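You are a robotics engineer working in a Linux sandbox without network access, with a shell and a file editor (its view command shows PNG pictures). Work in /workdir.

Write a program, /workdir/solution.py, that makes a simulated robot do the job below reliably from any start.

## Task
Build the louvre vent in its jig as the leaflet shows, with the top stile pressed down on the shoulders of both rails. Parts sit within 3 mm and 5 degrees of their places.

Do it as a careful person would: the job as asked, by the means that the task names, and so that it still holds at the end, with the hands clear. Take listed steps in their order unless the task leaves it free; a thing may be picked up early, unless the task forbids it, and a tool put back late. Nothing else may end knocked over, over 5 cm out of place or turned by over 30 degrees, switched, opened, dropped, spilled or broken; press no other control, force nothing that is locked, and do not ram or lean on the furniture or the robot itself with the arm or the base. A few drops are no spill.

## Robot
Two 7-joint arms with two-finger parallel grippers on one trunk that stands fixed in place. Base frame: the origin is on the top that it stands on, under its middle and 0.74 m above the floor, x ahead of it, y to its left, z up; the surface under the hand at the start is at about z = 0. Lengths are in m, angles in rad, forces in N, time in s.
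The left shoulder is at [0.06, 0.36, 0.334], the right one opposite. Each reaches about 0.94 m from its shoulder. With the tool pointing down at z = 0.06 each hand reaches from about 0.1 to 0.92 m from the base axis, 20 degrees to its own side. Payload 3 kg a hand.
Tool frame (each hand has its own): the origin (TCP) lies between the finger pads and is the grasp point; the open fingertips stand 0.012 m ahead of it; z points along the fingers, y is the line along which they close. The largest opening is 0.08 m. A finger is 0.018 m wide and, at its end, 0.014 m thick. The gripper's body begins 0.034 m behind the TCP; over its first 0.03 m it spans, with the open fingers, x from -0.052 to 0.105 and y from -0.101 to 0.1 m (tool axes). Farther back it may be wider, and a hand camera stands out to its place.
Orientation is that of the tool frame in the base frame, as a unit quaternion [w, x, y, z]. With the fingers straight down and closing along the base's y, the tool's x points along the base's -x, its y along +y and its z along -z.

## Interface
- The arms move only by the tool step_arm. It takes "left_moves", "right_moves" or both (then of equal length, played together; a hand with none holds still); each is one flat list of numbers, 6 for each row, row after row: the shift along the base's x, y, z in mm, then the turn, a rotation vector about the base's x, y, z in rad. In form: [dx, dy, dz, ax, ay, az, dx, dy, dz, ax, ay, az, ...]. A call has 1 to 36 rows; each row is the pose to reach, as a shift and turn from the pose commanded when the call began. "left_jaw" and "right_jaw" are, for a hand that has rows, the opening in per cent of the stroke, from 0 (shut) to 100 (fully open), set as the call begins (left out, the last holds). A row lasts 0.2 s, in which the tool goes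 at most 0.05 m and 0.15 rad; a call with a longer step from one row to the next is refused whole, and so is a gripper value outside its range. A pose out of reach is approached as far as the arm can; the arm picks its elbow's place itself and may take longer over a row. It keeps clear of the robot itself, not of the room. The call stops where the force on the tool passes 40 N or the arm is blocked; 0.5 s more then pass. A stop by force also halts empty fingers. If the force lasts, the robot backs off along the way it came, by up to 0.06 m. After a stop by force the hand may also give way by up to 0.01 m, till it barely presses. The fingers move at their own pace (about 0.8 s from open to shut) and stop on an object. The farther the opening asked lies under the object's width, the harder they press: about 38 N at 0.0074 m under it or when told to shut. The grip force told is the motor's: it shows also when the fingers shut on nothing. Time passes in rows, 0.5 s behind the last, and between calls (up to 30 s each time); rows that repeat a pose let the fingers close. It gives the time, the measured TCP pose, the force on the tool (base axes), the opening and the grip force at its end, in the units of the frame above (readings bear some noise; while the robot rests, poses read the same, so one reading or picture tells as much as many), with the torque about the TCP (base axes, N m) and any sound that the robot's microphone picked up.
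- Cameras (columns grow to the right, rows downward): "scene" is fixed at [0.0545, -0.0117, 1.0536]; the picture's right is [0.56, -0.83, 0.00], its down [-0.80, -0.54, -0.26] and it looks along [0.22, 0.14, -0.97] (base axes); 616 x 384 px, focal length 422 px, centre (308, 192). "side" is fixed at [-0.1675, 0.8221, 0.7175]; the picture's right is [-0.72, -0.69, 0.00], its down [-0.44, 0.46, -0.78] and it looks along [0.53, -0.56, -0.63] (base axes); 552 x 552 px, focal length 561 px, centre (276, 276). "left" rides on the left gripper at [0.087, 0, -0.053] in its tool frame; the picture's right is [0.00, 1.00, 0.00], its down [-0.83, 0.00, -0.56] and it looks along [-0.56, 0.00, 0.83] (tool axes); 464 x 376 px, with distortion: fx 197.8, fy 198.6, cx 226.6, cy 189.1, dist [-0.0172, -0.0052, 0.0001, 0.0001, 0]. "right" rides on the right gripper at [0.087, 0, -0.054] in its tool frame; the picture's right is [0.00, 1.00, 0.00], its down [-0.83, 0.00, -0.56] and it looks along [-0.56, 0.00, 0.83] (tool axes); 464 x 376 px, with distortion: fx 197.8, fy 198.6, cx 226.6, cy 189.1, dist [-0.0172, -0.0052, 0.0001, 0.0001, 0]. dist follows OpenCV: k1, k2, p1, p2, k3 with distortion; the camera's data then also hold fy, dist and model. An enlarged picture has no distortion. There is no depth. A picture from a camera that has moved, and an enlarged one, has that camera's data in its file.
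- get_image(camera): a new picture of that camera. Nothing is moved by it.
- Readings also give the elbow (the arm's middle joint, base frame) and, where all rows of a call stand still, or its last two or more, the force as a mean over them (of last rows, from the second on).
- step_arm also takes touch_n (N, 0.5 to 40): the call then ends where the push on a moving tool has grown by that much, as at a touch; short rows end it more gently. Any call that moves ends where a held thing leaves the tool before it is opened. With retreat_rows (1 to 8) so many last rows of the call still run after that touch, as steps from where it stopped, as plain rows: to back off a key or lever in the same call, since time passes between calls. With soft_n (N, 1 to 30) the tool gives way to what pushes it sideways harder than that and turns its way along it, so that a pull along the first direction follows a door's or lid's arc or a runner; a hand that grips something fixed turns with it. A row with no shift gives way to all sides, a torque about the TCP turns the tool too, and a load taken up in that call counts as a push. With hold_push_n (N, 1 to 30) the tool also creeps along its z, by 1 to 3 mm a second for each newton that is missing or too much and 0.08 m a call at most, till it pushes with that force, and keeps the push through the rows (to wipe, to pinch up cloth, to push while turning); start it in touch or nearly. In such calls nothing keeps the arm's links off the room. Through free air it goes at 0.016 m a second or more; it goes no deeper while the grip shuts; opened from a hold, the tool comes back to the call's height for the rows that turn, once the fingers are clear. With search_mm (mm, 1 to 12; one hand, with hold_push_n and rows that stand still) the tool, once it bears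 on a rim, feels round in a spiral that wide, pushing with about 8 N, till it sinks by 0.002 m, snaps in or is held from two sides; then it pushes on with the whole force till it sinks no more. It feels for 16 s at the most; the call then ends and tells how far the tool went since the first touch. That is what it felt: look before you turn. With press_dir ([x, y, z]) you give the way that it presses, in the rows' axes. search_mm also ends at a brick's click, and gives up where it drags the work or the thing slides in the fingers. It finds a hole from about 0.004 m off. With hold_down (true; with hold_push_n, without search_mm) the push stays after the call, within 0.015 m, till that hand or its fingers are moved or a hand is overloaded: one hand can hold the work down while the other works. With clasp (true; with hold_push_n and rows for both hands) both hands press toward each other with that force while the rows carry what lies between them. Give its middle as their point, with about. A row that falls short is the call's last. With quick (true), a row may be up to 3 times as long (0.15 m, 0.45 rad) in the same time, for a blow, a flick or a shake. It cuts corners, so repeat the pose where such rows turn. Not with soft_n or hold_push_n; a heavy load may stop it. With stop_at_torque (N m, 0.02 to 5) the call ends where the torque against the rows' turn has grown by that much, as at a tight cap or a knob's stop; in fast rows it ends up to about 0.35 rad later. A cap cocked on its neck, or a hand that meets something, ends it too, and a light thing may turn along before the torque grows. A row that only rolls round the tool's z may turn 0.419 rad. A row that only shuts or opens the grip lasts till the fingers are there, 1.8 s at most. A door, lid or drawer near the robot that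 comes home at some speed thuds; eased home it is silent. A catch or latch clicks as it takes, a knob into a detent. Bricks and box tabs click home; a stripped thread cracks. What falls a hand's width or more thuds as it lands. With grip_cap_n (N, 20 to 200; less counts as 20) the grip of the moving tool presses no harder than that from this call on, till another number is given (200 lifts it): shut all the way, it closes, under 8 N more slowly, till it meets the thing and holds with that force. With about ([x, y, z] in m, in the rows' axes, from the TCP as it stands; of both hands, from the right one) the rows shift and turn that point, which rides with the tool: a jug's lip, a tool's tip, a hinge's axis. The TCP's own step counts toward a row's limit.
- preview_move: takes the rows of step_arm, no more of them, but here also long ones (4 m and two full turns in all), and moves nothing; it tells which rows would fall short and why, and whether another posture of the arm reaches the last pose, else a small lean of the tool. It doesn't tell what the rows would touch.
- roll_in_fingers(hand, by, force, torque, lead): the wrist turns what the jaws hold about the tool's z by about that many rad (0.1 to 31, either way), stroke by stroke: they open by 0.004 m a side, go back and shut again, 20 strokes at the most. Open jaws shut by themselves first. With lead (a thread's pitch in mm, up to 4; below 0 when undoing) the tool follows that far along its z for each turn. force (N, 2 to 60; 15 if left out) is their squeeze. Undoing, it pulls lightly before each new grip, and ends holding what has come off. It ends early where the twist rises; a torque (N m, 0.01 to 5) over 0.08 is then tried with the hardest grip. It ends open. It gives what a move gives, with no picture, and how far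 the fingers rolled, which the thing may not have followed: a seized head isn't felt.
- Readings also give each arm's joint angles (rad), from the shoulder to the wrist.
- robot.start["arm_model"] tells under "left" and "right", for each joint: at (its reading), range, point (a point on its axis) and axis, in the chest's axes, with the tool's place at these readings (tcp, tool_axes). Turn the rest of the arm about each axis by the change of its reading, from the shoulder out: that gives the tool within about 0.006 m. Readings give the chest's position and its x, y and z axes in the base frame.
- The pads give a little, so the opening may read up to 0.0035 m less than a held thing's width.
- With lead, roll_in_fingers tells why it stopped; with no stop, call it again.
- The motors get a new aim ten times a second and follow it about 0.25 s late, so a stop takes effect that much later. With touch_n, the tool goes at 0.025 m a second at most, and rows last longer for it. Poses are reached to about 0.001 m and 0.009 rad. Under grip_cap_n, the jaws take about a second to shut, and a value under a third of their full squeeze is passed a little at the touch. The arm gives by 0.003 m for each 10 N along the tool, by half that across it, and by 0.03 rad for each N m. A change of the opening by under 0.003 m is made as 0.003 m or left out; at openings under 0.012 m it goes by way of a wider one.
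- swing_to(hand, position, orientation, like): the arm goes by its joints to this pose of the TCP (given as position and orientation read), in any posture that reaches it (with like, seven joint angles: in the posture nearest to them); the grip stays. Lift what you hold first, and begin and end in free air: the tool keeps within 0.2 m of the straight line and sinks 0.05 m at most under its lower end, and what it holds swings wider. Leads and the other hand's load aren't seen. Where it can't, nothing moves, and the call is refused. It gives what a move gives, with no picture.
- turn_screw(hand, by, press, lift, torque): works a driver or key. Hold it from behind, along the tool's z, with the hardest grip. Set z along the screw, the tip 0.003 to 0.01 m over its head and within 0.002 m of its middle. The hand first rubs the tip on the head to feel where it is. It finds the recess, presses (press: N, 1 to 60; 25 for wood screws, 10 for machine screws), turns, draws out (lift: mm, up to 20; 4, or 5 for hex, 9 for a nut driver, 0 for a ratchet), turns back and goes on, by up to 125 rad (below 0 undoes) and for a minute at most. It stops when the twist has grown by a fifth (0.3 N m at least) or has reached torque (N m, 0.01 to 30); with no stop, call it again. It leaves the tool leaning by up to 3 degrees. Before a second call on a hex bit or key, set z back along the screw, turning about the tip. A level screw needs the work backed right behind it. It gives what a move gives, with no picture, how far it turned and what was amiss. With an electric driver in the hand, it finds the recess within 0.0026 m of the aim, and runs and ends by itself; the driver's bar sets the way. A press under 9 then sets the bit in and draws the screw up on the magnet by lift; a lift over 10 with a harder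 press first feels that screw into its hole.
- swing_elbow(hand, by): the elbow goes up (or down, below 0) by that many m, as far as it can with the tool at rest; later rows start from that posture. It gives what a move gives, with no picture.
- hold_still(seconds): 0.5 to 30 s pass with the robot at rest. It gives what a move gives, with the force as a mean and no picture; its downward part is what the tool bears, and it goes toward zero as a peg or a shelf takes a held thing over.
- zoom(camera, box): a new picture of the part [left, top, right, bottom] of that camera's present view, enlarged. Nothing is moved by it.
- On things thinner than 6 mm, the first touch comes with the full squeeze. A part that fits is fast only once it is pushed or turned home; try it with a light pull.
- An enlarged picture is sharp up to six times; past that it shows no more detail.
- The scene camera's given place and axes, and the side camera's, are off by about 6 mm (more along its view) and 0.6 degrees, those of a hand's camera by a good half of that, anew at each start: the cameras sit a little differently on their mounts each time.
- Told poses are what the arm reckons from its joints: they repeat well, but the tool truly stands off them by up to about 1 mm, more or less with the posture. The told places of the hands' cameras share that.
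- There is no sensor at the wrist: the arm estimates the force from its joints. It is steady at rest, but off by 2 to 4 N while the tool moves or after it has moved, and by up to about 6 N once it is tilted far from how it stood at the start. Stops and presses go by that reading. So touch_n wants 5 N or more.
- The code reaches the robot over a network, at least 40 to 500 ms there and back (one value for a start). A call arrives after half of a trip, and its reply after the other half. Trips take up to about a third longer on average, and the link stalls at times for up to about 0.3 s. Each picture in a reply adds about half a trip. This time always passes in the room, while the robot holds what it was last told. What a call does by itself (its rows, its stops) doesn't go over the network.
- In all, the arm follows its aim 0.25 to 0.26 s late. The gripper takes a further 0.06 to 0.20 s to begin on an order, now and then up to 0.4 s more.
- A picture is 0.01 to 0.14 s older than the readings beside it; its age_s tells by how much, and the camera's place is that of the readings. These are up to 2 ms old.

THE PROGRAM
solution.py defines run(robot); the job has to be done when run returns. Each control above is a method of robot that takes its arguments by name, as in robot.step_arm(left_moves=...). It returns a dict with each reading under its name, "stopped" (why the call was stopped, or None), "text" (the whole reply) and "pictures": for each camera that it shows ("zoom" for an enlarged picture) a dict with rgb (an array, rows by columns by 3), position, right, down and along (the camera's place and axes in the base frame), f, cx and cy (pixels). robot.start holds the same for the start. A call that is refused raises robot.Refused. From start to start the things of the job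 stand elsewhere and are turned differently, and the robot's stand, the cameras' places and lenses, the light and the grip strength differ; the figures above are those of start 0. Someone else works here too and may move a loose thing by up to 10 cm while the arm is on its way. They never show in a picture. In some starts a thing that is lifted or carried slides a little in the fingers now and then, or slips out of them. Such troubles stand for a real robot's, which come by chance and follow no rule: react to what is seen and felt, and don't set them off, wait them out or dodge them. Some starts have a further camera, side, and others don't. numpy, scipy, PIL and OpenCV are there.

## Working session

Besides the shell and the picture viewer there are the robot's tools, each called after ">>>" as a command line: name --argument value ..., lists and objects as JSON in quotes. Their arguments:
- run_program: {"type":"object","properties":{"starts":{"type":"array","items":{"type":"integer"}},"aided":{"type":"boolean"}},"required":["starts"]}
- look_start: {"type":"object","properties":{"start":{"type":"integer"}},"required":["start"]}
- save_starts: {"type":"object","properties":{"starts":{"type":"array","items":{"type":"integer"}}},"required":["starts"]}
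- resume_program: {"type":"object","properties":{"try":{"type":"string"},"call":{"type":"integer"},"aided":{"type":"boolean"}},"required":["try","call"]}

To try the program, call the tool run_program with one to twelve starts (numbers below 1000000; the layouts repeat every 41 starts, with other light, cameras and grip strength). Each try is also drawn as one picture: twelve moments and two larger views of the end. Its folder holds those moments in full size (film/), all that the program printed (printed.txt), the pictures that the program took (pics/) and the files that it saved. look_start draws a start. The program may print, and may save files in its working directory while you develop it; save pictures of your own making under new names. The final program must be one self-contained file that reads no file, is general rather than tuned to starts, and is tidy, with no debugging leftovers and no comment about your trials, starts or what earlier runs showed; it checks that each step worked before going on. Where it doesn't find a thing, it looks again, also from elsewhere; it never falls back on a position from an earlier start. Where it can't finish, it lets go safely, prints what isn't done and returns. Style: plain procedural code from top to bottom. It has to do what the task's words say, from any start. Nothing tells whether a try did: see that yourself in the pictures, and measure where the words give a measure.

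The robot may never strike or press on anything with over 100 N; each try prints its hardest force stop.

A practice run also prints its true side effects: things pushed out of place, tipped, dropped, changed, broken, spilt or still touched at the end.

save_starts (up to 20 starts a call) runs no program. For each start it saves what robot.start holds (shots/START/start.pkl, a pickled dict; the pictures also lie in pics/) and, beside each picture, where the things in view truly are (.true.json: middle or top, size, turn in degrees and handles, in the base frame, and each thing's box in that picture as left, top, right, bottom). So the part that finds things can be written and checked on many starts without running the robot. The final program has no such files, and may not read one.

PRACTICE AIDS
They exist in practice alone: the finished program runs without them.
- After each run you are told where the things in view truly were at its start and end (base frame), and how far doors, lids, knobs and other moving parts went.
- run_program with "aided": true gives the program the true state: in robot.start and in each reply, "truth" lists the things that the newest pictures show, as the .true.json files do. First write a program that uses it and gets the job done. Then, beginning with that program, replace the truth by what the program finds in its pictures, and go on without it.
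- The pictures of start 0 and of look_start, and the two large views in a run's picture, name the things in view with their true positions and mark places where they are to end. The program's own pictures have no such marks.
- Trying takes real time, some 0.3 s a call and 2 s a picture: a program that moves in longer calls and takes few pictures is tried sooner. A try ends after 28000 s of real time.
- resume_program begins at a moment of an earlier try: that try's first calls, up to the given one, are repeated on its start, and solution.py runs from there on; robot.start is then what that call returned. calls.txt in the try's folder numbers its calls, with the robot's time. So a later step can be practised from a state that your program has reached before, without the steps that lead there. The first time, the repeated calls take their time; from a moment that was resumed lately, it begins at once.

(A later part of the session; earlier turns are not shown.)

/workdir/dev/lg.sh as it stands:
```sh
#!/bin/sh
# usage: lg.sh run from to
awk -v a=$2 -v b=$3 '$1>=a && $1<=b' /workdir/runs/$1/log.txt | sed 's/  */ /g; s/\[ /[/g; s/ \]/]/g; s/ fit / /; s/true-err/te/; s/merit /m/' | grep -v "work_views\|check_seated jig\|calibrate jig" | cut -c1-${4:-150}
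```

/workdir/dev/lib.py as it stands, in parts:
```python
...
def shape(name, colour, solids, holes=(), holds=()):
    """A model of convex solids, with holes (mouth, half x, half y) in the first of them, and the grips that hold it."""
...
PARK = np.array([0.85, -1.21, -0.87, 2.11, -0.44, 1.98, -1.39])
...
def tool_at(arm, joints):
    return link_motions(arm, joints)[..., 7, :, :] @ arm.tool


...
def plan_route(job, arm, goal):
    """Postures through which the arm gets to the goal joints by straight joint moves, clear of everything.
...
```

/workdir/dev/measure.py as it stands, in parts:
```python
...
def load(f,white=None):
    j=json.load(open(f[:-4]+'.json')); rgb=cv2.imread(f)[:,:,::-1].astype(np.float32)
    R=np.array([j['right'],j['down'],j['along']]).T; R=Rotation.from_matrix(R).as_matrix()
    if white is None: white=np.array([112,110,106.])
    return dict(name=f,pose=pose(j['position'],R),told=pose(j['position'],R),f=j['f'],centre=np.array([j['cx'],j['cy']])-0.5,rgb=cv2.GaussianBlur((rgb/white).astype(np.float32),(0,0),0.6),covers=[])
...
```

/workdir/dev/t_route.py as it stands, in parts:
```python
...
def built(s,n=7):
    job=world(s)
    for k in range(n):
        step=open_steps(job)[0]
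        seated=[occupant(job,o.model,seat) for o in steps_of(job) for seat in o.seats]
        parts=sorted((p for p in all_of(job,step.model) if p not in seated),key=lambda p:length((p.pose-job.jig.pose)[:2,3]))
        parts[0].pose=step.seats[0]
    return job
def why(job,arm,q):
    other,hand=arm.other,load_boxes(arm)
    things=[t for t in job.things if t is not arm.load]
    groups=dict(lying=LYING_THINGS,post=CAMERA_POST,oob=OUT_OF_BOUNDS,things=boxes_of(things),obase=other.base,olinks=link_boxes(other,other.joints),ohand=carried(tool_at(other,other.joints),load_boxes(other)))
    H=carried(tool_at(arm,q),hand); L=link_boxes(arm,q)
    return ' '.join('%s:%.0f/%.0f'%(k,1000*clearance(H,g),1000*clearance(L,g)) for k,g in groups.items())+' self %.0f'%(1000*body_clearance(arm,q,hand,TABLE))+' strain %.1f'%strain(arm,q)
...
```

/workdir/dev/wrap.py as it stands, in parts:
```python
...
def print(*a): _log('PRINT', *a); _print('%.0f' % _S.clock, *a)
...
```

```bash
cd /workdir/dev; ./lg.sh 021_start27 120 175 230; echo ...; ./lg.sh 021_start27 440 510 230 | head -24; cat plan_c.txt
```

```text
 128.6 measure stile f009 out 0.98 ends 0.98 m379 [255.2 57.2 12.] up [-0. 0. 1.] te [-0.8 0.2 -0.]
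 128.6 pick right stile at [255.2 57.2 12.] grip [0. 0. 14.] z[0. 0. -1.] y[0. 1. 0.] cost 3.9
 133.9 SWING right off [-0.05, -0.0, 0.05, 0.0, -0.03, -0.0, 0.02]
 136.8 look_again stile f010 out 0.97 ends 0.89 n 98 m130 d [0.3 -0.8 0.5] [-0. 0. 0.] te [-0.5 -0.7 0.4]
 141.4 feel right F 8.0 short 10.3 at [256.1 56.1 36.7] force [0.2 -1.2 0.5] load 
 142.1 STOP stopped in row 1 (right hand): the force on the tool passed its limit at 40 N (the readings are from after the stop); the commanded pose is now the measured one gaps 0.0801 0.0411
 142.1 feel right F 15 short 59.7 at [255.9 56.5 36.3] force [0.6 -0.9 2.1] load 
 142.1 PRINT the right hand did not get hold of the stile
 158.1 found (2 s) stile [280. 7. 13.] missing []
 158.1 study stile
 165.2 measure stile f011 out 0.98 ends 0.96 m329 [279.7 7.2 11.8] up [0. -0. 1.] te [-0.3 0.2 -0.2]
 165.2 pick right stile at [279.7 7.2 11.8] grip [0. 0. 14.] z[0. 0. -1.] y[0. -1. 0.] cost 2.4
 174.4 look_again stile f012 out 0.96 ends 0.78 n 98 m140 d [0.2 -0.3 0.2] [-0.1 0. 0.] te [-0.2 -0.1 0.]
...
 440.5 feel left F 18 short 8.9 at [184.6 -74.4 161.1] force [1.2 -0.4 0.4] load [184.5 -74.9 90.7]
 444.5 check_seated slat f046 out 0.95 ends 0.93 n 178 m126 d [-1.1 -0.7 0.] [1.3 -1. 0.1] te [-0.5 -0.6 -0.2]
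 444.5 study rail
 461.2 SWING left off [0.06, 0.04, -0.03, -0.01, -0.04, 0.03, 0.05]
 466.4 measure rail f047 out 0.95 ends 0.89 m246 [28.9 90. 17.6] up [0. 1. 0.] te [-0.1 0. 0.6]
 466.4 study rail
 466.4 PRINT no free way for the left arm
 466.4 study rail
 466.4 PRINT no free way for the left arm
 466.4 study rail
 466.4 PRINT no free way for the left arm
 466.4 study rail
 466.4 PRINT no free way for the left arm
 466.4 study rail
 466.4 PRINT no free way for the left arm
 466.4 study rail
 466.4 PRINT no free way for the left arm
 466.4 study rail
 466.4 PRINT no free way for the left arm
 466.4 study rail
 466.4 PRINT no free way for the left arm
 466.4 study rail
 466.4 PRINT no free way for the left arm
 466.4 study rail
0 0 stile:r1  rail:rh7  rail:lh7  stile:lh10 t15
1 0 stile:r2  rail:lh6  rail:rh7  stile:(Dl [527.  34.]>[-39.  39.])r1 t29
2 0 stile:r1  rail:rh7  rail:lh7  stile:rh10 t10
3 0 stile:l1  rail:rh6  rail:lh6  stile:r3 t9
4 0 stile:r2  rail:lh6  rail:lh6  stile:lh10 t10
5 0 stile:l2  rail:lh8  rail:lh10  stile:(Dr [511. -84.]>[-29.  69.])l2 t24
6 0 stile:r2  rail:rh6  rail:lh6  stile:(Dl [502. 122.]>[-21.  21.])r2 t30
7 0 stile:lh11  rail:lh6  rail:lh6  stile:r1 t10
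8 0 stile:r2  rail:(Dr [209. 169.]>[-55.   0.])rh7  rail:(Dr [208. 363.]>[ 0. 20.])(Dr [208. 383.]>[69. 29.])lh8  stile:lh10 t117
9 0 stile:l2  rail:rh6  rail:lh6  stile:rh13 t11
10 0 stile:r6  rail:rh6  rail:rh7  stile:rh11 t12
11 0 stile:r2  rail:rh6  rail:lh6  stile:(Dl [405.  -5.]>[-30.   0.])l2 t60
12 0 stile:r2  rail:lh7  rail:lh7  stile:(Dr [368.  50.]>[-37.  15.])r1 t34
13 0 stile:r2  rail:lh6  rail:rh7  stile:(Dl [544.  92.]>[-55.   0.])r1 t32
14 0 stile:r3  rail:lh7  rail:lh7  stile:r1 t11
15 0 stile:r2  rail:rh8  rail:lh7  stile:(Dr [364.  64.]>[-40.   0.])r1 t34
16 0 stile:r3  rail:rh7  rail:lh9  stile:r1 t9
17 0 stile:r3  rail:rh6  rail:lh7  stile:r2 t11
18 0 stile:l1  rail:rh6  rail:lh6  stile:(Dr [495. -15.]>[-55.   0.])l1 t30
19 0 stile:r2  rail:rh8  rail:lh7  stile:r2 t15
20 0 stile:r2  rail:lh6  rail:rh7  stile:r3 t13
21 0 stile:r1  rail:lh6  rail:(Dr [202. 377.]>[ 92. -38.])lh9  stile:lh10 t34
22 0 stile:r1  rail:rh7  rail:lh9  stile:r2 t13
23 0 stile:r2  rail:rh7  rail:lh6  stile:rh11 t16
24 0 stile:r1  rail:lh7  rail:lh7  stile:r2 t10
25 0 stile:r2  rail:lh6  rail:lh6  stile:(Dr [463. -11.]>[-37.  15.])r1 t32
26 0 stile:l2  rail:lh6  rail:lh8  stile:r1 t15
27 0 stile:r4  rail:rh6  rail:(Dr [29. 90.]>[20.  0.])(Dr [49. 90.]>[ 0. 20.])(Dr [ 49. 110.]>[14. 14.])(Dr [ 63. 124.]>[-8. 18.])rh11  stile:r2 t140
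28 0 stile:r1  rail:rh7  rail:lh8  stile:r3 t15
29 0 stile:r1  rail:rh8  rail:lh7  stile:(Dl [518.  33.]>[-39.  39.])r1 t38
30 0 stile:r2  rail:lh7  rail:lh8  stile:(Dl [471.  67.]>[-37. -15.])r1 t39
31 0 stile:l2  rail:rh6  rail:lh9  stile:l2 t13
32 0 stile:r1  rail:lh8  rail:lh8  stile:r4 t14
33 0 stile:r2  rail:rh8  rail:lh6  stile:r3 t16
34 0 stile:l2  rail:rh6  rail:lh6  stile:r2 t18
35 0 stile:r2  rail:lh7  rail:lh8  stile:r1 t15
36 0 stile:l1  rail:lh6  rail:lh7  stile:l2 t15
37 0 stile:r1  rail:rh7  rail:lh6  stile:r2 t16
38 0 stile:r1  rail:lh6  rail:lh8  stile:r1 t16
39 0 stile:r2  rail:rh7  rail:lh8  stile:l2 t17
0 3 stile:r1  rail:lh10  rail:lh7  stile:lh12 t14
1 3 stile:r2  rail:lh6  rail:rh7  stile:lh16 t18
2 3 stile:r2  rail:lh8  rail:lh7  stile:lh12 t15
3 3 stile:l3  rail:rh6  rail:lh6  stile:(Dl [416. -18.]>[51. 21.])l2 t42
4 3 stile:r1  rail:lh6  rail:lh6  stile:lh9 t15
5 3 stile:l2  rail:lh6  rail:(Dr [190. 352.]>[  -0. -140.])rh6  stile:r2 t57
6 3 stile:r4  rail:lh9  rail:lh6  stile:r2 t16
7 3 stile:r4  rail:lh6  rail:lh6  stile:r3 t13
8 3 stile:r1  rail:(Dl [220. 100.]>[-29. -69.])lh7  rail:lh8  stile:lh13 t47
9 3 stile:l3  rail:rh7  rail:lh6  stile:l2 t15
10 3 stile:l2  rail:rh7  rail:rh7  stile:l2 t18
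11 3 stile:l2  rail:rh6  rail:lh7  stile:(Dr [393. -70.]>[-21.  51.])l2 t42
12 3 stile:r2  rail:rh7  rail:lh7  stile:(Dr [286.  54.]>[ 37. -15.])r1 t39
13 3 stile:r4  rail:lh6  rail:rh8  stile:(Dl [546. 164.]>[-51. -21.])r1 t38
14 3 stile:r3  rail:lh6  rail:lh7  stile:r3 t12
15 3 stile:r1  rail:rh7  rail:lh7  stile:r3 t12
16 3 stile:r3  rail:rh7  rail:lh8  stile:r1 t17
17 3 stile:lh11  rail:rh6  rail:lh6  stile:r3 t14
18 3 stile:l1  rail:rh6  rail:lh6  stile:r1 t16
19 3 stile:r3  rail:rh7  rail:lh9  stile:r1 t28
20 3 stile:r1  rail:lh7  rail:rh7  stile:(Dr [435.  44.]>[ 39. -39.])r2 t41
21 3 stile:r1  rail:lh6  rail:lh10  stile:r1 t14
22 3 stile:r2  rail:rh7  rail:lh9  stile:(Dr [242. 100.]>[ 28. -11.])r1 t52
23 3 stile:r1  rail:rh7  rail:lh6  stile:rh10 t13
24 3 stile:r1  rail:lh7  rail:lh6  stile:r1 t14
25 3 stile:r1  rail:lh6  rail:lh6  stile:(Dl [464. -66.]>[-38.  92.])r1 t33
26 3 stile:l3  rail:rh6  rail:lh7  stile:(Dl [403. -22.]>[28. 11.])l1 t48
27 3 stile:r2  rail:rh6  rail:lh9  stile:rh13 t39
28 3 stile:r2  rail:rh6  rail:lh8  stile:r1 t16
29 3 stile:r1  rail:rh6  rail:lh8  stile:r2 t14
30 3 stile:r1  rail:lh6  rail:lh8  stile:lh11 t13
31 3 stile:r2  rail:rh6  rail:lh7  stile:lh13 t17
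32 3 stile:r3  rail:lh8  rail:lh8  stile:lh12 t18
33 3 stile:r1  rail:rh6  rail:lh6  stile:lh9 t17
34 3 stile:r3  rail:rh6  rail:lh6  stile:lh16 t14
35 3 stile:r2  rail:lh6  rail:rh7  stile:r2 t13
36 3 stile:r1  rail:rh6  rail:lh7  stile:r3 t11
37 3 stile:r2  rail:lh9  rail:lh6  stile:rh10 t11
38 3 stile:rh17  rail:lh7  rail:lh10  stile:(Dr [341. 144.]>[28. 11.])r1 t42
39 3 stile:l2  rail:rh6  rail:(Dl [631. 255.]>[-140.    0.])lh6  stile:l4 t31
```

View /workdir/runs/021_start27/film.png

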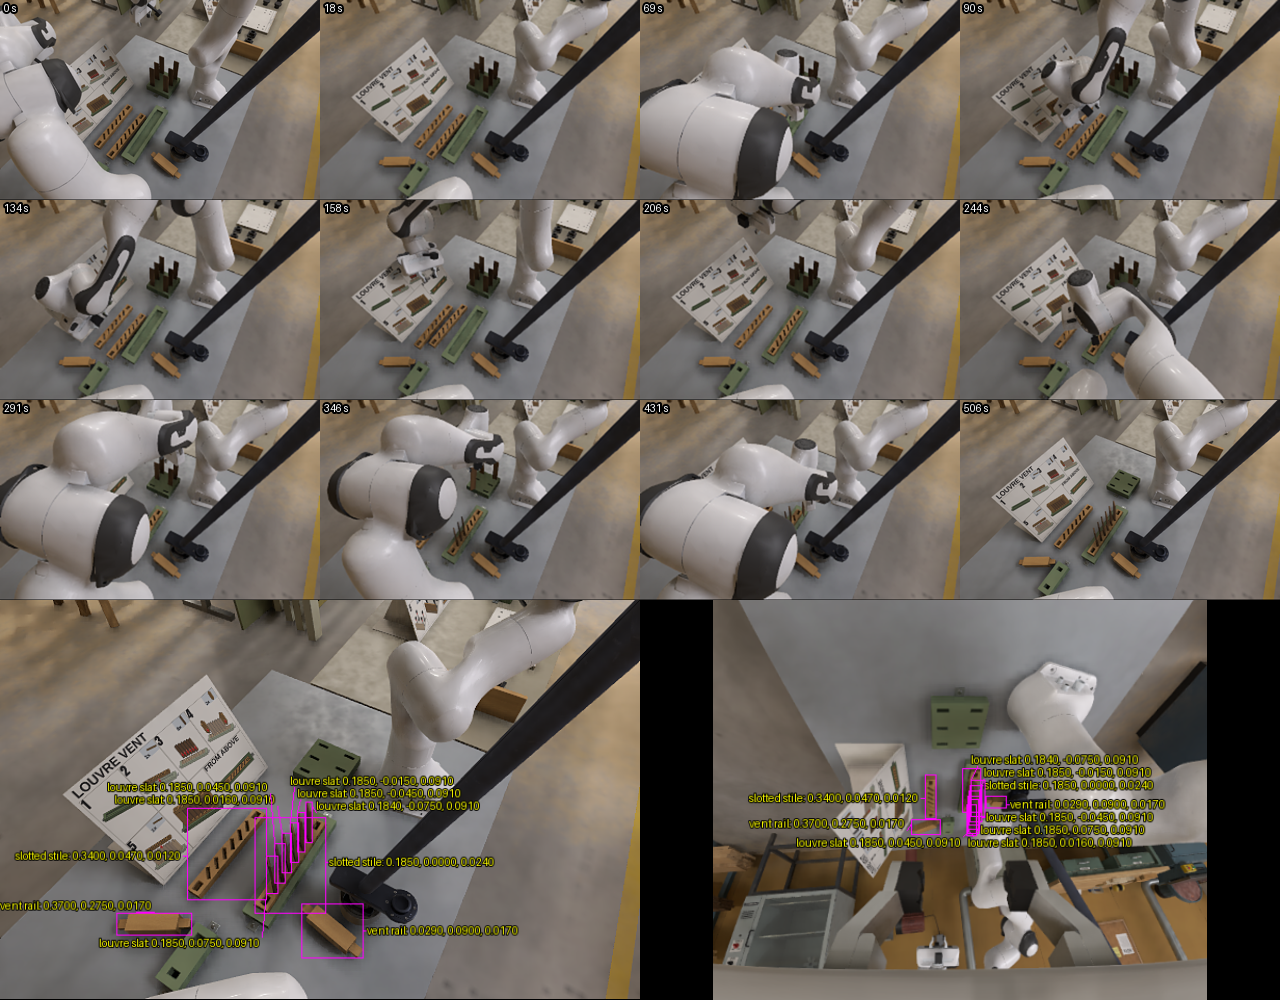

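```bash
cd /workdir/dev; cat > t_r27.py <<'EOF'
from t_route import *
import pickle
S=pickle.load(open('/workdir/runs/021_start27/swings.pkl','rb'))
job=built(27,7); L,R=job.arms; L.opening=0.08
for s in S[-14:]:
    arm=L if s['arm']=='left' else R
    print('%.0f'%s['t1'],s['arm'],s['q1'],tool_at(arm,s['q1'])[:3,3],why(job,arm,s['q1']))
s=[s for s in S if s['t1']<467][-1]
L.joints=s['q1']; L.opening=s['opening']; print(L.opening)
for k in range(3):
    t=time.time()
    try: print(len(plan_route(job,L,PARK)),time.time()-t)
    except Setback as e: print(e,time.time()-t)
EOF
OMP_NUM_THREADS=1 python3 t_r27.py
```

```text
410 left [ 0.79  0.87  0.71  1.23 -0.55  1.22 -3.22] [ 0.3  -0.35  0.23] lying:30/30 post:30/30 oob:30/30 things:30/30 obase:30/30 olinks:26/30 ohand:30/30 self 30 strain 0.2
427 left [ 0.77  0.84  0.7   1.27 -0.56  1.19 -3.2 ] [ 0.31 -0.34  0.23] lying:30/30 post:30/30 oob:30/30 things:30/30 obase:30/30 olinks:30/30 ohand:30/30 self 30 strain 0.2
429 left [ 0.8   0.35  0.46  1.84 -0.26  0.96 -2.06] [ 0.29 -0.24  0.26] lying:30/30 post:30/30 oob:30/30 things:30/30 obase:30/30 olinks:30/30 ohand:30/30 self 30 strain 0.1
431 left [ 0.99 -0.02  0.39  2.46  0.01  0.7  -0.99] [ 0.15 -0.11  0.21] lying:30/30 post:30/30 oob:30/30 things:30/30 obase:30/30 olinks:30/30 ohand:30/30 self 30 strain 0.1
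447 left [ 1.08 -0.19  0.26  2.59  0.1   0.85 -1.07] [ 0.15 -0.04  0.21] lying:30/30 post:30/30 oob:30/30 things:26/30 obase:30/30 olinks:30/30 ohand:30/30 self 30 strain 0.1
448 left [ 1.39 -0.31  0.04  2.73  0.15  1.05 -0.97] [0.08 0.05 0.2 ] lying:30/30 post:30/28 oob:30/30 things:29/30 obase:30/30 olinks:30/30 ohand:30/30 self 30 strain 0.2
461 left [ 1.47 -0.84  0.23  2.55 -0.23  1.38 -0.71] [0.07 0.05 0.44] lying:30/30 post:30/30 oob:30/30 things:30/30 obase:30/30 olinks:30/30 ohand:30/30 self 30 strain 0.2
463 left [ 1.74 -1.12  0.57  2.56 -0.41  1.45 -0.33] [-0.06  0.12  0.51] lying:30/30 post:30/30 oob:30/30 things:30/30 obase:30/30 olinks:30/30 ohand:30/30 self 30 strain 0.3
464 left [ 1.69 -0.86  0.88  2.59 -0.35  1.49 -0.31] [-0.12  0.12  0.39] lying:30/30 post:30/30 oob:30/26 things:30/30 obase:30/30 olinks:30/30 ohand:30/30 self 30 strain 0.3
466 left [ 1.27  0.2   1.43  2.76 -0.87  1.41  0.21] [-0.1   0.16  0.14] lying:30/30 post:30/30 oob:30/30 things:30/30 obase:30/30 olinks:30/30 ohand:30/30 self 30 strain 0.5
499 left [ 1.4  -0.68  1.25  2.65 -0.71  1.54 -0.3 ] [-0.08  0.08  0.35] lying:30/30 post:16/30 oob:30/23 things:30/30 obase:30/30 olinks:30/30 ohand:30/30 self 30 strain 0.4
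500 left [ 2.02 -0.75  0.76  2.42 -0.85  2.31 -0.09] [-0.07  0.22  0.56] lying:30/30 post:30/30 oob:30/23 things:30/30 obase:30/30 olinks:30/30 ohand:30/30 self -10 strain 0.4
503 left [ 1.38 -0.98 -0.03  2.27 -0.63  2.12 -0.77] [0.23 0.24 0.58] lying:30/30 post:30/30 oob:30/30 things:30/30 obase:30/30 olinks:30/30 ohand:30/30 self 30 strain 0.2
506 left [ 0.83 -1.18 -0.87  2.11 -0.42  1.96 -1.42] [0.33 0.55 0.48] lying:30/30 post:30/30 oob:30/30 things:30/30 obase:30/30 olinks:30/30 ohand:30/30 self 22 strain 0.2
0.0351
no free way for the left arm 11.883962392807007
no free way for the left arm 9.886307716369629
no free way for the left arm 14.844551086425781
```

```bash
cd /workdir/dev; ./lg.sh 021_start16 195 245 200; echo; ./lg.sh 021_start22 150 200 200; echo; ./lg.sh 021_start22 280 410 200; echo; ./lg.sh 021_start22 790 875 200
```

```text
 198.1 SWING right off [0.12, -0.0, -0.12, 0.0, 0.01, 0.0, -0.0]
 203.6 measured_near slat f017 out 0.85 ends 0.98 n 327 m210 d [-0. 0.9 -2.] [-0.4 0. -0.3] te [-0.2 0. -0.2]
 210.6 closed right gap 6.1 of 6.0
 215.8 SWING left off [-0.25, 0.18, 0.04, 0.02, 0.17, -0.11, -0.19]
 221.7 put right slat 1 cost 0.8
 221.7 PRINT it found no way there; nothing moved
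 221.7 put right slat 1 cost 0.8
 221.7 PRINT it found no way there; nothing moved
 221.7 put right slat 1 cost 0.8
 221.7 PRINT it found no way there; nothing moved
 221.7 put right slat 1 cost 1.0
 236.4 SWING right off [-0.06, 0.0, 0.07, -0.0, -0.02, 0.0, 0.02]
 240.5 measured_near slat f018 out 0.96 ends 0.91 n 206 m149 d [0.4 0.5 1.2] [0.3 0.3 -0.] te [0.8 -0.3 -0.3]
 243.8 measured_near slat f019 out 0.96 ends 0.97 n 186 m141 d [-0. 0.5 -0.1] [-0.2 -0.1 0.] te [0.2 0.3 0.3]

 151.1 measured_near stile f011 out 0.97 ends 0.94 n 98 m140 d [-0.2 -0.1 -0.2] [-0.4 0. -0.2] te [0.5 0.3 0.6]
 151.1 put right the bottom stile cost 0.7
 154.6 STOP stopped (right hand): the held thing left the tool; the commanded pose is now the measured one gaps 0.0799 0.0
 154.6 PRINT the stile slipped out of the right hand
 169.9 found (3 s) stile [250. 99. 11.] missing []
 169.9 study stile
 177.9 measure stile f012 out 0.98 ends 0.96 m340 [249.8 99.9 11.7] up [0. -0. -1.] te [0.8 0.9 -0.3]
 177.9 pick left stile at [249.8 99.9 11.7] grip [-70. 0. -6.] z[0. 0. 1.] y[0. 1. 0.] cost 9.5
 187.8 SWING right off [-0.09, 0.09, 0.0, 0.01, 0.05, -0.04, -0.09]
 194.4 look_again stile f013 out 0.97 ends 0.91 n 86 m110 d [-0.9 -0.6 0.6] [0.1 0. 0.1] te [-0. 0.3 0.3]

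 286.2 closed left gap 28.1 of 28.0
 288.0 STOP stopped in row 8 (left hand): the held thing left the tool; the commanded pose is now the measured one gaps 0.0 0.0408
 288.0 PRINT the slat slipped out of the left hand
 302.5 PRINT no free way for the right arm
 326.0 found (0 s) slat [169. -146. 85.] missing []
 326.0 pick right slat at [168.6 -145.8 84.7] grip [-4. 0. 72.9] z[0.3 0. -1.] y[0. 1. 0.] cost 5.9
 330.0 SWING right off [-0.03, -0.06, 0.02, -0.01, 0.02, 0.06, -0.03]
 333.7 look_again slat f028 out 0.97 ends 0.95 n 93 m80 d [-0.7 -0.6 -0.7] [-0.3 -0.5 -0.4] te [-0.1 -0.4 -1.]
 340.9 closed right gap 5.9 of 6.0
 344.1 measured_near slat f029 out 0.87 ends 0.57 n 177 m122 d [1.7 0.4 1.1] [0.1 0.3 -0.] te [1.4 -0.7 -0.1]
 344.1 put right slat 1 cost 1.2
 344.1 SWING right off [0.05, 0.02, -0.05, 0.0, -0.03, -0.02, 0.02]
 349.3 SWING right off [-0.06, -0.0, 0.06, 0.0, -0.01, -0.0, 0.01]
 351.2 measured_near slat f030 out 0.96 ends 0.92 n 179 m119 d [-0.5 0.7 -0.1] [0.3 0.5 -0.] te [1.2 0.4 0.3]
 354.7 measured_near slat f031 out 0.83 ends 0.88 n 164 m112 d [-0.7 0.8 0.2] [-0. 0.1 -0.] te [0.3 0.8 -0.1]
 361.1 feel right F 18 short 9.7 at [138.1 173. 163.2] force [0.9 0.9 0.6] load [135.3 176.6 91.2]
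 365.3 check_seated slat f032 out 0.95 ends 0.97 n 194 m128 d [-0.7 -0.5 -0.5] [0.2 -0.7 0.] te [-0.5 0.6 -0.3]
 365.3 pick right slat at [253.1 -149.6 85.] grip [0. 0. 72.9] z[0. 0.3 -1.] y[1. 0. 0.] cost 3.1
 369.2 SWING right off [0.04, 0.06, -0.04, 0.01, -0.05, -0.04, 0.05]
 371.8 look_again slat f033 out 0.98 ends 0.97 n 192 m176 d [-0.2 0.4 -0.4] [-0.3 -0.1 -0.6] te [0.9 0.8 -0.4]
 378.8 closed right gap 27.3 of 28.0
 382.0 measured_near slat f034 out 0.96 ends 0.84 n 215 m184 d [0.2 0.4 0.3] [-0.1 0.1 -0.] te [0.5 0.8 0.2]
 382.0 put right slat 2 cost 1.7
 386.1 PRINT it found no way there; nothing moved
 386.1 put right slat 2 cost 1.7
 386.1 PRINT it found no way there; nothing moved
 386.1 put right slat 2 cost 1.7
 392.2 PRINT it found no way there; nothing moved
 392.2 put right slat 2 cost 1.6
 396.6 measured_near slat f035 out 0.98 ends 0.94 n 199 m129 d [-0. 0.1 -1.1] [0. -0.1 -0.] te [-1.2 0.4 -1.9]
 400.1 measured_near slat f036 out 0.97 ends 0.94 n 150 m109 d [-0.9 -0.3 -0.3] [-0.4 0.3 0.] te [-1.5 -0.5 -1.9]
 406.6 feel right F 18 short 7.3 at [136.4 146.5 163.2] force [-0.3 0.3 -0.2] load [135.5 146.9 88.7]

 794.2 measure stile f081 out 0.99 ends 0.95 m351 [314.9 99.6 12.3] up [0. -0. 1.] te [0.9 0.6 0.3]
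 794.2 pick right stile at [314.9 99.6 12.3] grip [30. 0. 14.] z[0. 0. -1.] y[0. 1. 0.] cost 3.3
 801.4 look_again stile f082 out 0.97 ends 0.90 n 101 m162 d [-0.6 -0.1 -0.2] [0.1 -0. -0.] te [0.3 0.6 0.2]
 808.5 closed right gap 33.8 of 34.0
 811.7 measured_near stile f083 out 0.92 ends 0.96 n 145 m191 d [-0.1 -0.2 -0.8] [-0.8 0. -0.5] te [0. 0.1 -0.5]
 811.7 put right the top stile cost 1.3
 820.0 SWING right off [-0.07, 0.0, 0.07, -0.0, -0.01, 0.0, 0.0]
 821.9 measured_near stile f084 out 0.50 ends 0.20 n 142 m165 d [0.2 -0.4 1.5] [-0.4 0. 0.] te [0.2 0. 0.4]
 821.9 measure_load stile f085 out 0.97 ends 0.83 n 103 m149 d [0. -0.2 0.7] [-0.6 -0. -0.6] te [1. 0.2 0.6]
 821.9 measure_load stile f086 out 0.53 ends 0.23 n 84 m89 d [0.5 7.9 21.1] [9.6 0.1 -0.6] te [0.6 60.1 0.1]
 821.9 measure_load stile f087 out 0.38 ends 0.50 n 131 m23 d [-0.6 2.2 3.7] [-4. -0. 0.1] te [-0.9 77.6 -42.]
 821.9 measure_load stile f088 out 0.56 ends 0.30 n 91 m36 d [-2.5 3. 19.1] [8.1 0.4 1.] te [-3. 87.8 -16.6]
 821.9 measure_load stile f089 out 0.38 ends 0.46 n 127 m24 d [-0.3 -2.2 3.1] [-1.2 -0. 0.] te [-0.9 89.1 -38.8]
 821.9 measure_load stile f090 out 0.80 ends 0.50 n 89 m118 d [0.6 -12.8 6.5] [1.6 0. -0.6] te [0.8 30.2 0.4]
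 821.9 measure_load stile f091 out 0.68 ends 0.38 n 84 m93 d [0.6 0.2 12.5] [3. 0. -0.6] te [0.6 60.2 0.1]
 821.9 measured_near stile f092 out 0.50 ends 0.20 n 144 m171 d [-0.1 0.1 0.1] [-0. 0. 0.1] te [0.9 0.3 -0.3]
 821.9 PRINT the stile in the right hand was not seen well enough
 821.9 put right the top stile cost 1.0
 821.9 SWING right off [-0.07, 0.0, 0.07, -0.0, -0.01, 0.0, 0.01]
 826.9 measured_near stile f093 out 0.57 ends 0.27 n 137 m167 d [-0. 0.1 1.] [-0.8 -0. -0.] te [0.9 0.3 -0.3]
 826.9 measure_load stile f094 out 0.97 ends 0.83 n 101 m146 d [0.1 0. 1.1] [-0.7 -0. -0.1] te [1. 0.3 -0.3]
 826.9 measure_load stile f095 out 0.60 ends 0.30 n 77 m43 d [-1.4 3.3 23.5] [12.1 0.3 0.5] te [-1.3 101.6 -10.9]
 826.9 measure_load stile f096 out 0.63 ends 0.33 n 87 m45 d [-1. 6. 16.2] [4. 0.1 0.5] te [-0.5 51.7 -7.3]
 826.9 measure_load stile f097 out 0.67 ends 0.37 n 63 m34 d [-0.4 7.1 27.6] [14. 0.2 0.2] te [-0.5 124.2 -11.6]
 826.9 measure_load stile f098 out 0.60 ends 0.30 n 75 m55 d [0.4 7.3 24.4] [15.9 0. -0.3] te [0.6 93.4 -3.9]
 826.9 measure_load stile f099 out 0.68 ends 0.38 n 83 m89 d [0.1 14.6 11.3] [6.7 0. -0.1] te [0.6 60.2 -0.8]
 826.9 measure_load stile f100 out 0.63 ends 0.33 n 90 m116 d [0.3 -12.5 7.4] [0.6 0. -0.1] te [0.8 30.2 -0.5]
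 826.9 measured_near stile f101 out 0.57 ends 0.27 n 136 m166 d [-0.1 0. -0.] [-0.1 0. 0.1] te [0.9 0.3 -0.3]
 832.3 measured_near stile f102 out 0.96 ends 0.82 n 134 m181 d [0.2 -0.3 -0.1] [0.1 0. -0.1] te [0.3 -0. 0.5]
 838.4 feel right F 18 short 10.3 at [135.5 131.5 172.6] force [-0.2 0.1 -0.4] load [135.7 101.3 158.6]
 842.7 check_seated stile f103 out 0.93 ends 0.87 n 199 m249 d [0. -1. -0.8] [0.1 0.1 0.] te [0.4 0.1 -0.2]
 842.7 press stile proud 0.6
 852.0 feel right F 32 short 16.3 at [135.6 -11.3 182.4] force [-0.4 1.5 0.3] load 
 863.9 feel right F 32 short 14.7 at [135.7 213. 182.2] force [1.6 -1.3 0.5] load 
 866.3 check_seated stile f104 out 0.87 ends 0.94 n 146 m179 d [0.2 0.6 0.5] [-0.4 -0.2 0.1] te [0.6 0.7 0.]
 871.7 PRINT The vent is built.
 871.7 PRINT cpu 190 s real 1614 s calls 452
```

```bash
cd /workdir/dev; ./lg.sh 021_start8 275 400 200 | grep -v SWING; echo ...; ./lg.sh 021_start8 590 1360 200 | grep -v "SWING\|measured_near"
```

```text
 278.2 look_again slat f025 out 0.96 ends 0.95 n 137 m115 d [-0.4 -0. -2.4] [-0.4 -0.2 -0.] te [0.1 -0.9 -0.9]
 286.0 closed right gap 28.1 of 28.0
 287.9 STOP stopped in row 7 (right hand): the held thing left the tool; the commanded pose is now the measured one gaps 0.0801 0.0
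 287.9 PRINT the slat slipped out of the right hand
 311.5 found (0 s) slat [319. -148. 85.] missing []
 311.5 pick right slat at [318.6 -147.9 85.3] grip [0. 0. 71.] z[0. 0. -1.] y[1. 0. 0.] cost 1.7
 327.4 look_again slat f026 out 0.96 ends 0.95 n 137 m125 d [-0.5 0.4 -1.1] [-0. -0.3 0.] te [0. 0.6 -0.8]
 335.2 closed right gap 28.1 of 28.0
 338.6 measured_near slat f027 out 0.98 ends 0.97 n 198 m176 d [-0. -0.3 -0.4] [-0.3 0.2 -0.] te [0.5 0.6 -0.9]
 338.6 put right slat 3 cost 0.8
 343.1 STOP stopped (right hand): the held thing left the tool; the commanded pose is now the measured one gaps 0.0801 0.0
 343.1 PRINT the slat slipped out of the right hand
 355.6 found (3 s) slat [274. -14. 24.] missing []
 355.6 study slat
 366.0 measure slat f028 out 0.98 ends 0.93 m217 [274.1 -13.9 23.4] up [0.2 0.9 -0.2] te [0.1 0.1 -0.6]
 366.0 pick left slat at [274.1 -13.9 23.4] grip [0. 11.7 0.] z[0. -1. 0.3] y[1. 0. 0.] cost 7.9
 382.8 look_again slat f029 out 0.97 ends 0.94 n 99 m82 d [0.4 0.1 0.4] [-0.1 -0.1 -0.2] te [0.5 0.2 -0.2]
 390.5 closed left gap 26.8 of 28.0
 393.9 measured_near slat f030 out 0.96 ends 0.94 n 186 m129 d [0.2 -0.1 0.3] [0.4 0.4 -0.1] te [0.3 -0.5 -0.5]
 393.9 hand_over left slat grip [0. 0. 71.] z[0. 0. -1.] y[-1. 0. 0.] cost 6.0
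...
 591.2 put right slat 6 cost 0.9
 609.6 feel right F 18 short 9.1 at [286. 77. 161.6] force [-1. 0.2 -1.4] load [285.8 76.7 90.4]
 614.4 check_seated slat f049 out 0.96 ends 0.93 n 216 m121 d [-0.4 -0.5 -0.] [-0. 0.2 -0.1] te [-0.4 0.2 -0.6]
 614.4 study rail
 622.3 measure rail f050 out 0.97 ends 0.93 m242 [209.2 169.6 16.6] up [0. 1. 0.] te [0.2 0.6 -0.4]
 622.3 study rail
 646.5 measure rail f051 out 0.95 ends 0.92 m203 [208.4 363.3 17.1] up [-0. 1. -0.] te [0.4 0.3 0.1]
 646.5 drag right rail [-69.3 -28.7 0.] cost 13.1
 687.0 look_again rail f052 out 0.98 ends 0.98 n 142 m130 d [-0.1 -0.1 0.3] [0.2 -0.4 0.1] te [0.1 0.5 -0.]
 693.7 feel right F 6 short 6.4 at [206.1 168.2 48.3] force [-2.3 -0.6 1.2] load 
 728.6 PRINT no free way for the left arm
 741.9 PRINT no free way for the left arm
 782.9 found (2 s) rail [167. 146. 18.] missing []
 782.9 study rail
 792.0 measure rail f053 out 0.96 ends 0.94 m264 [166.6 146.2 18.] up [-1. -0. -0.] te [-0.4 0.2 -0.]
 792.0 pick right rail at [166.6 146.2 18.] grip [-2. 0. -40.] z[1. 0. 0.] y[0. -1. 0.] cost 7.8
 813.6 look_again rail f054 out 0.97 ends 0.96 n 100 m81 d [0.3 0.5 -0.2] [0. 0. -0.1] te [-0.1 0.7 -0.3]
 821.8 closed right gap 34.1 of 34.0
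 825.2 hand_over right rail grip [0. 0. 69.] z[0. 0. -1.] y[0. -1. 0.] cost 5.9
 854.8 closed left gap 12.0 of 12.0
 865.7 put left the rails cost 1.3
 886.5 feel left F 18 short 9.9 at [284.8 38.6 159.4] force [0.6 -1.2 0.] load [284.5 38.5 91.3]
 891.5 check_seated rail f059 out 0.97 ends 0.95 n 268 m191 d [-0.4 -0.3 -0.3] [-0.1 -0.3 -0.3] te [0.6 -0.6 0.]
 891.5 drag right rail [0. 20. 0.] cost 24.1
 936.8 look_again rail f060 out 0.98 ends 0.98 n 133 m119 d [-0.8 -0.1 -0.4] [0.2 0.2 0.] te [-0.4 0.2 -0.3]
 944.2 feel right F 6 short 6.9 at [210.3 363.4 48.7] force [1.2 -0.6 0.1] load 
 949.9 feel right F 20 short 5.3 at [230.1 384. 110.8] force [0.7 0.2 -2.7] load 
 975.9 found (2 s) rail [208. 380. 17.] missing []
 975.9 study rail
 984.9 measure rail f061 out 0.99 ends 0.98 m334 [208.2 379.7 16.5] up [-0. 1. 0.] te [0.2 -0.3 -0.5]
 984.9 drag right rail [69.3 28.7 0.] cost 17.5
1023.9 look_again rail f062 out 0.98 ends 0.98 n 153 m147 d [-0.6 0.5 0.] [0.2 0. -0.1] te [-0.4 0.2 -0.5]
1030.7 feel right F 6 short 7.2 at [228.6 337.9 46.5] force [-1.5 -2.5 0.6] load 
1038.0 feel right F 20 short 4.7 at [297.3 365.7 111.7] force [-1.2 -1.2 -1.2] load 
1062.4 found (2 s) rail [269. 404. 17.] missing []
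1062.4 study rail
1069.9 measure rail f063 out 0.96 ends 0.93 m243 [268.8 404.2 16.9] up [0. 1. 0.] te [-0.2 0.2 -0.1]
1069.9 pick left rail at [268.8 404.2 16.9] grip [0. 1. 40.] z[0. -1. 0.] y[-1. 0. 0.] cost 9.3
1081.7 look_again rail f064 out 0.98 ends 0.98 n 137 m110 d [-0.3 -0.2 -0.2] [0.1 -0.1 -0.] te [-0.5 -0. -0.3]
1089.5 closed left gap 35.9 of 36.0
1092.2 STOP stopped in row 10 (left hand): the held thing left the tool; the commanded pose is now the measured one gaps 0.0047 0.0
1092.2 PRINT the rail slipped out of the left hand
1099.1 feel left F 15 short 51.8 at [285.8 368.4 168.2] force [0.5 0.1 -0.8] load 
1116.0 found (1 s) rail [268. 404. 17.] missing []
1116.0 study rail
1124.1 measure rail f065 out 0.96 ends 0.94 m206 [268.5 403.9 16.9] up [0. 1. -0.] te [0.5 -0.1 -0.1]
1124.1 pick left rail at [268.5 403.9 16.9] grip [0. 1. 40.] z[0. -1. 0.] y[-1. 0. 0.] cost 9.5
1136.0 look_again rail f066 out 0.98 ends 0.98 n 139 m112 d [-0.3 -0.1 -0.] [0.2 -0.1 0.1] te [0.2 -0.2 -0.1]
1144.0 closed left gap 35.9 of 36.0
1147.4 hand_over left rail grip [0. 0. -69.] z[0. 0. 1.] y[0. 1. 0.] cost 5.4
1147.4 PRINT it found no way there; nothing moved
1147.4 hand_over left rail grip [0. 0. -69.] z[0. 0. 1.] y[0. -1. 0.] cost 6.4
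1180.9 closed right gap 12.0 of 12.0
1194.1 put right the rails cost 1.0
1213.6 feel right F 18 short 9.0 at [285.4 263.8 161.] force [-2.2 -1.6 -0.2] load [285. 262.8 90.5]
1218.3 check_seated rail f071 out 0.95 ends 0.88 n 252 m165 d [0.2 -0.6 -0.4] [0.1 -0.2 -0.2] te [-0.7 0.1 -0.9]
1218.3 study stile
1225.8 measure stile f072 out 0.98 ends 0.97 m379 [451.8 167.7 12.] up [0. 0. 1.] te [-0.2 0.7 0.]
1225.8 pick left stile at [451.8 167.7 12.] grip [-110. 0. 15.9] z[0.3 0. -1.] y[0. 1. 0.] cost 9.5
1247.4 look_again stile f073 out 0.98 ends 0.96 n 132 m172 d [-0.1 -0.4 -0.2] [-0.2 0. -0.1] te [-0.3 0.3 -0.1]
1255.4 closed left gap 33.5 of 34.0
1258.9 hand_over left stile grip [30. 0. 6.] z[0. 0. -1.] y[0. -1. 0.] cost 6.8
1290.1 closed right gap 33.8 of 34.0
1303.8 put right the top stile cost 1.2
1323.4 feel right F 18 short 9.7 at [284.7 120.5 165.1] force [-1.9 -0.3 -0.9] load [285.2 151.3 158.1]
1328.1 check_seated stile f078 out 0.96 ends 0.81 n 169 m247 d [-0. 0. -0.2] [-0. -0. -0.1] te [-0. -0.3 -0.1]
1328.1 press stile proud 0.4
1338.9 feel right F 32 short 16.2 at [285.6 264.6 182.6] force [-2.1 -9.6 28.2] load 
1341.4 feel right F 20 short 16.0 at [285.1 261. 201.] force [-0.4 -2. -3.4] load 
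1350.7 feel right F 32 short 15.6 at [285.1 39.7 182.2] force [-2.5 1.2 1.5] load 
1353.1 check_seated stile f079 out 0.93 ends 0.87 n 80 m141 d [0. 0.1 0.2] [0. -0. 0.1] te [0. -0.2 -0.2]
1358.4 PRINT The vent is built.
1358.4 PRINT cpu 319 s real 2218 s calls 548
```

```bash
cd /workdir; python3 - <<'EOF'
import cv2
a=cv2.imread('runs/021_start22/f084_measured_near_stile.jpg'); b=cv2.imread('runs/021_start22/f085_measure_load_stile.jpg')
print(a.shape,b.shape)
w=max(a.shape[1],b.shape[1]); import numpy as np
im=np.vstack([cv2.resize(x,(1400,int(x.shape[0]*1400/x.shape[1]))) for x in (a,b)])
cv2.imwrite('view/a.png',im)
EOF
```

```text
(380, 928, 3) (380, 928, 3)
```

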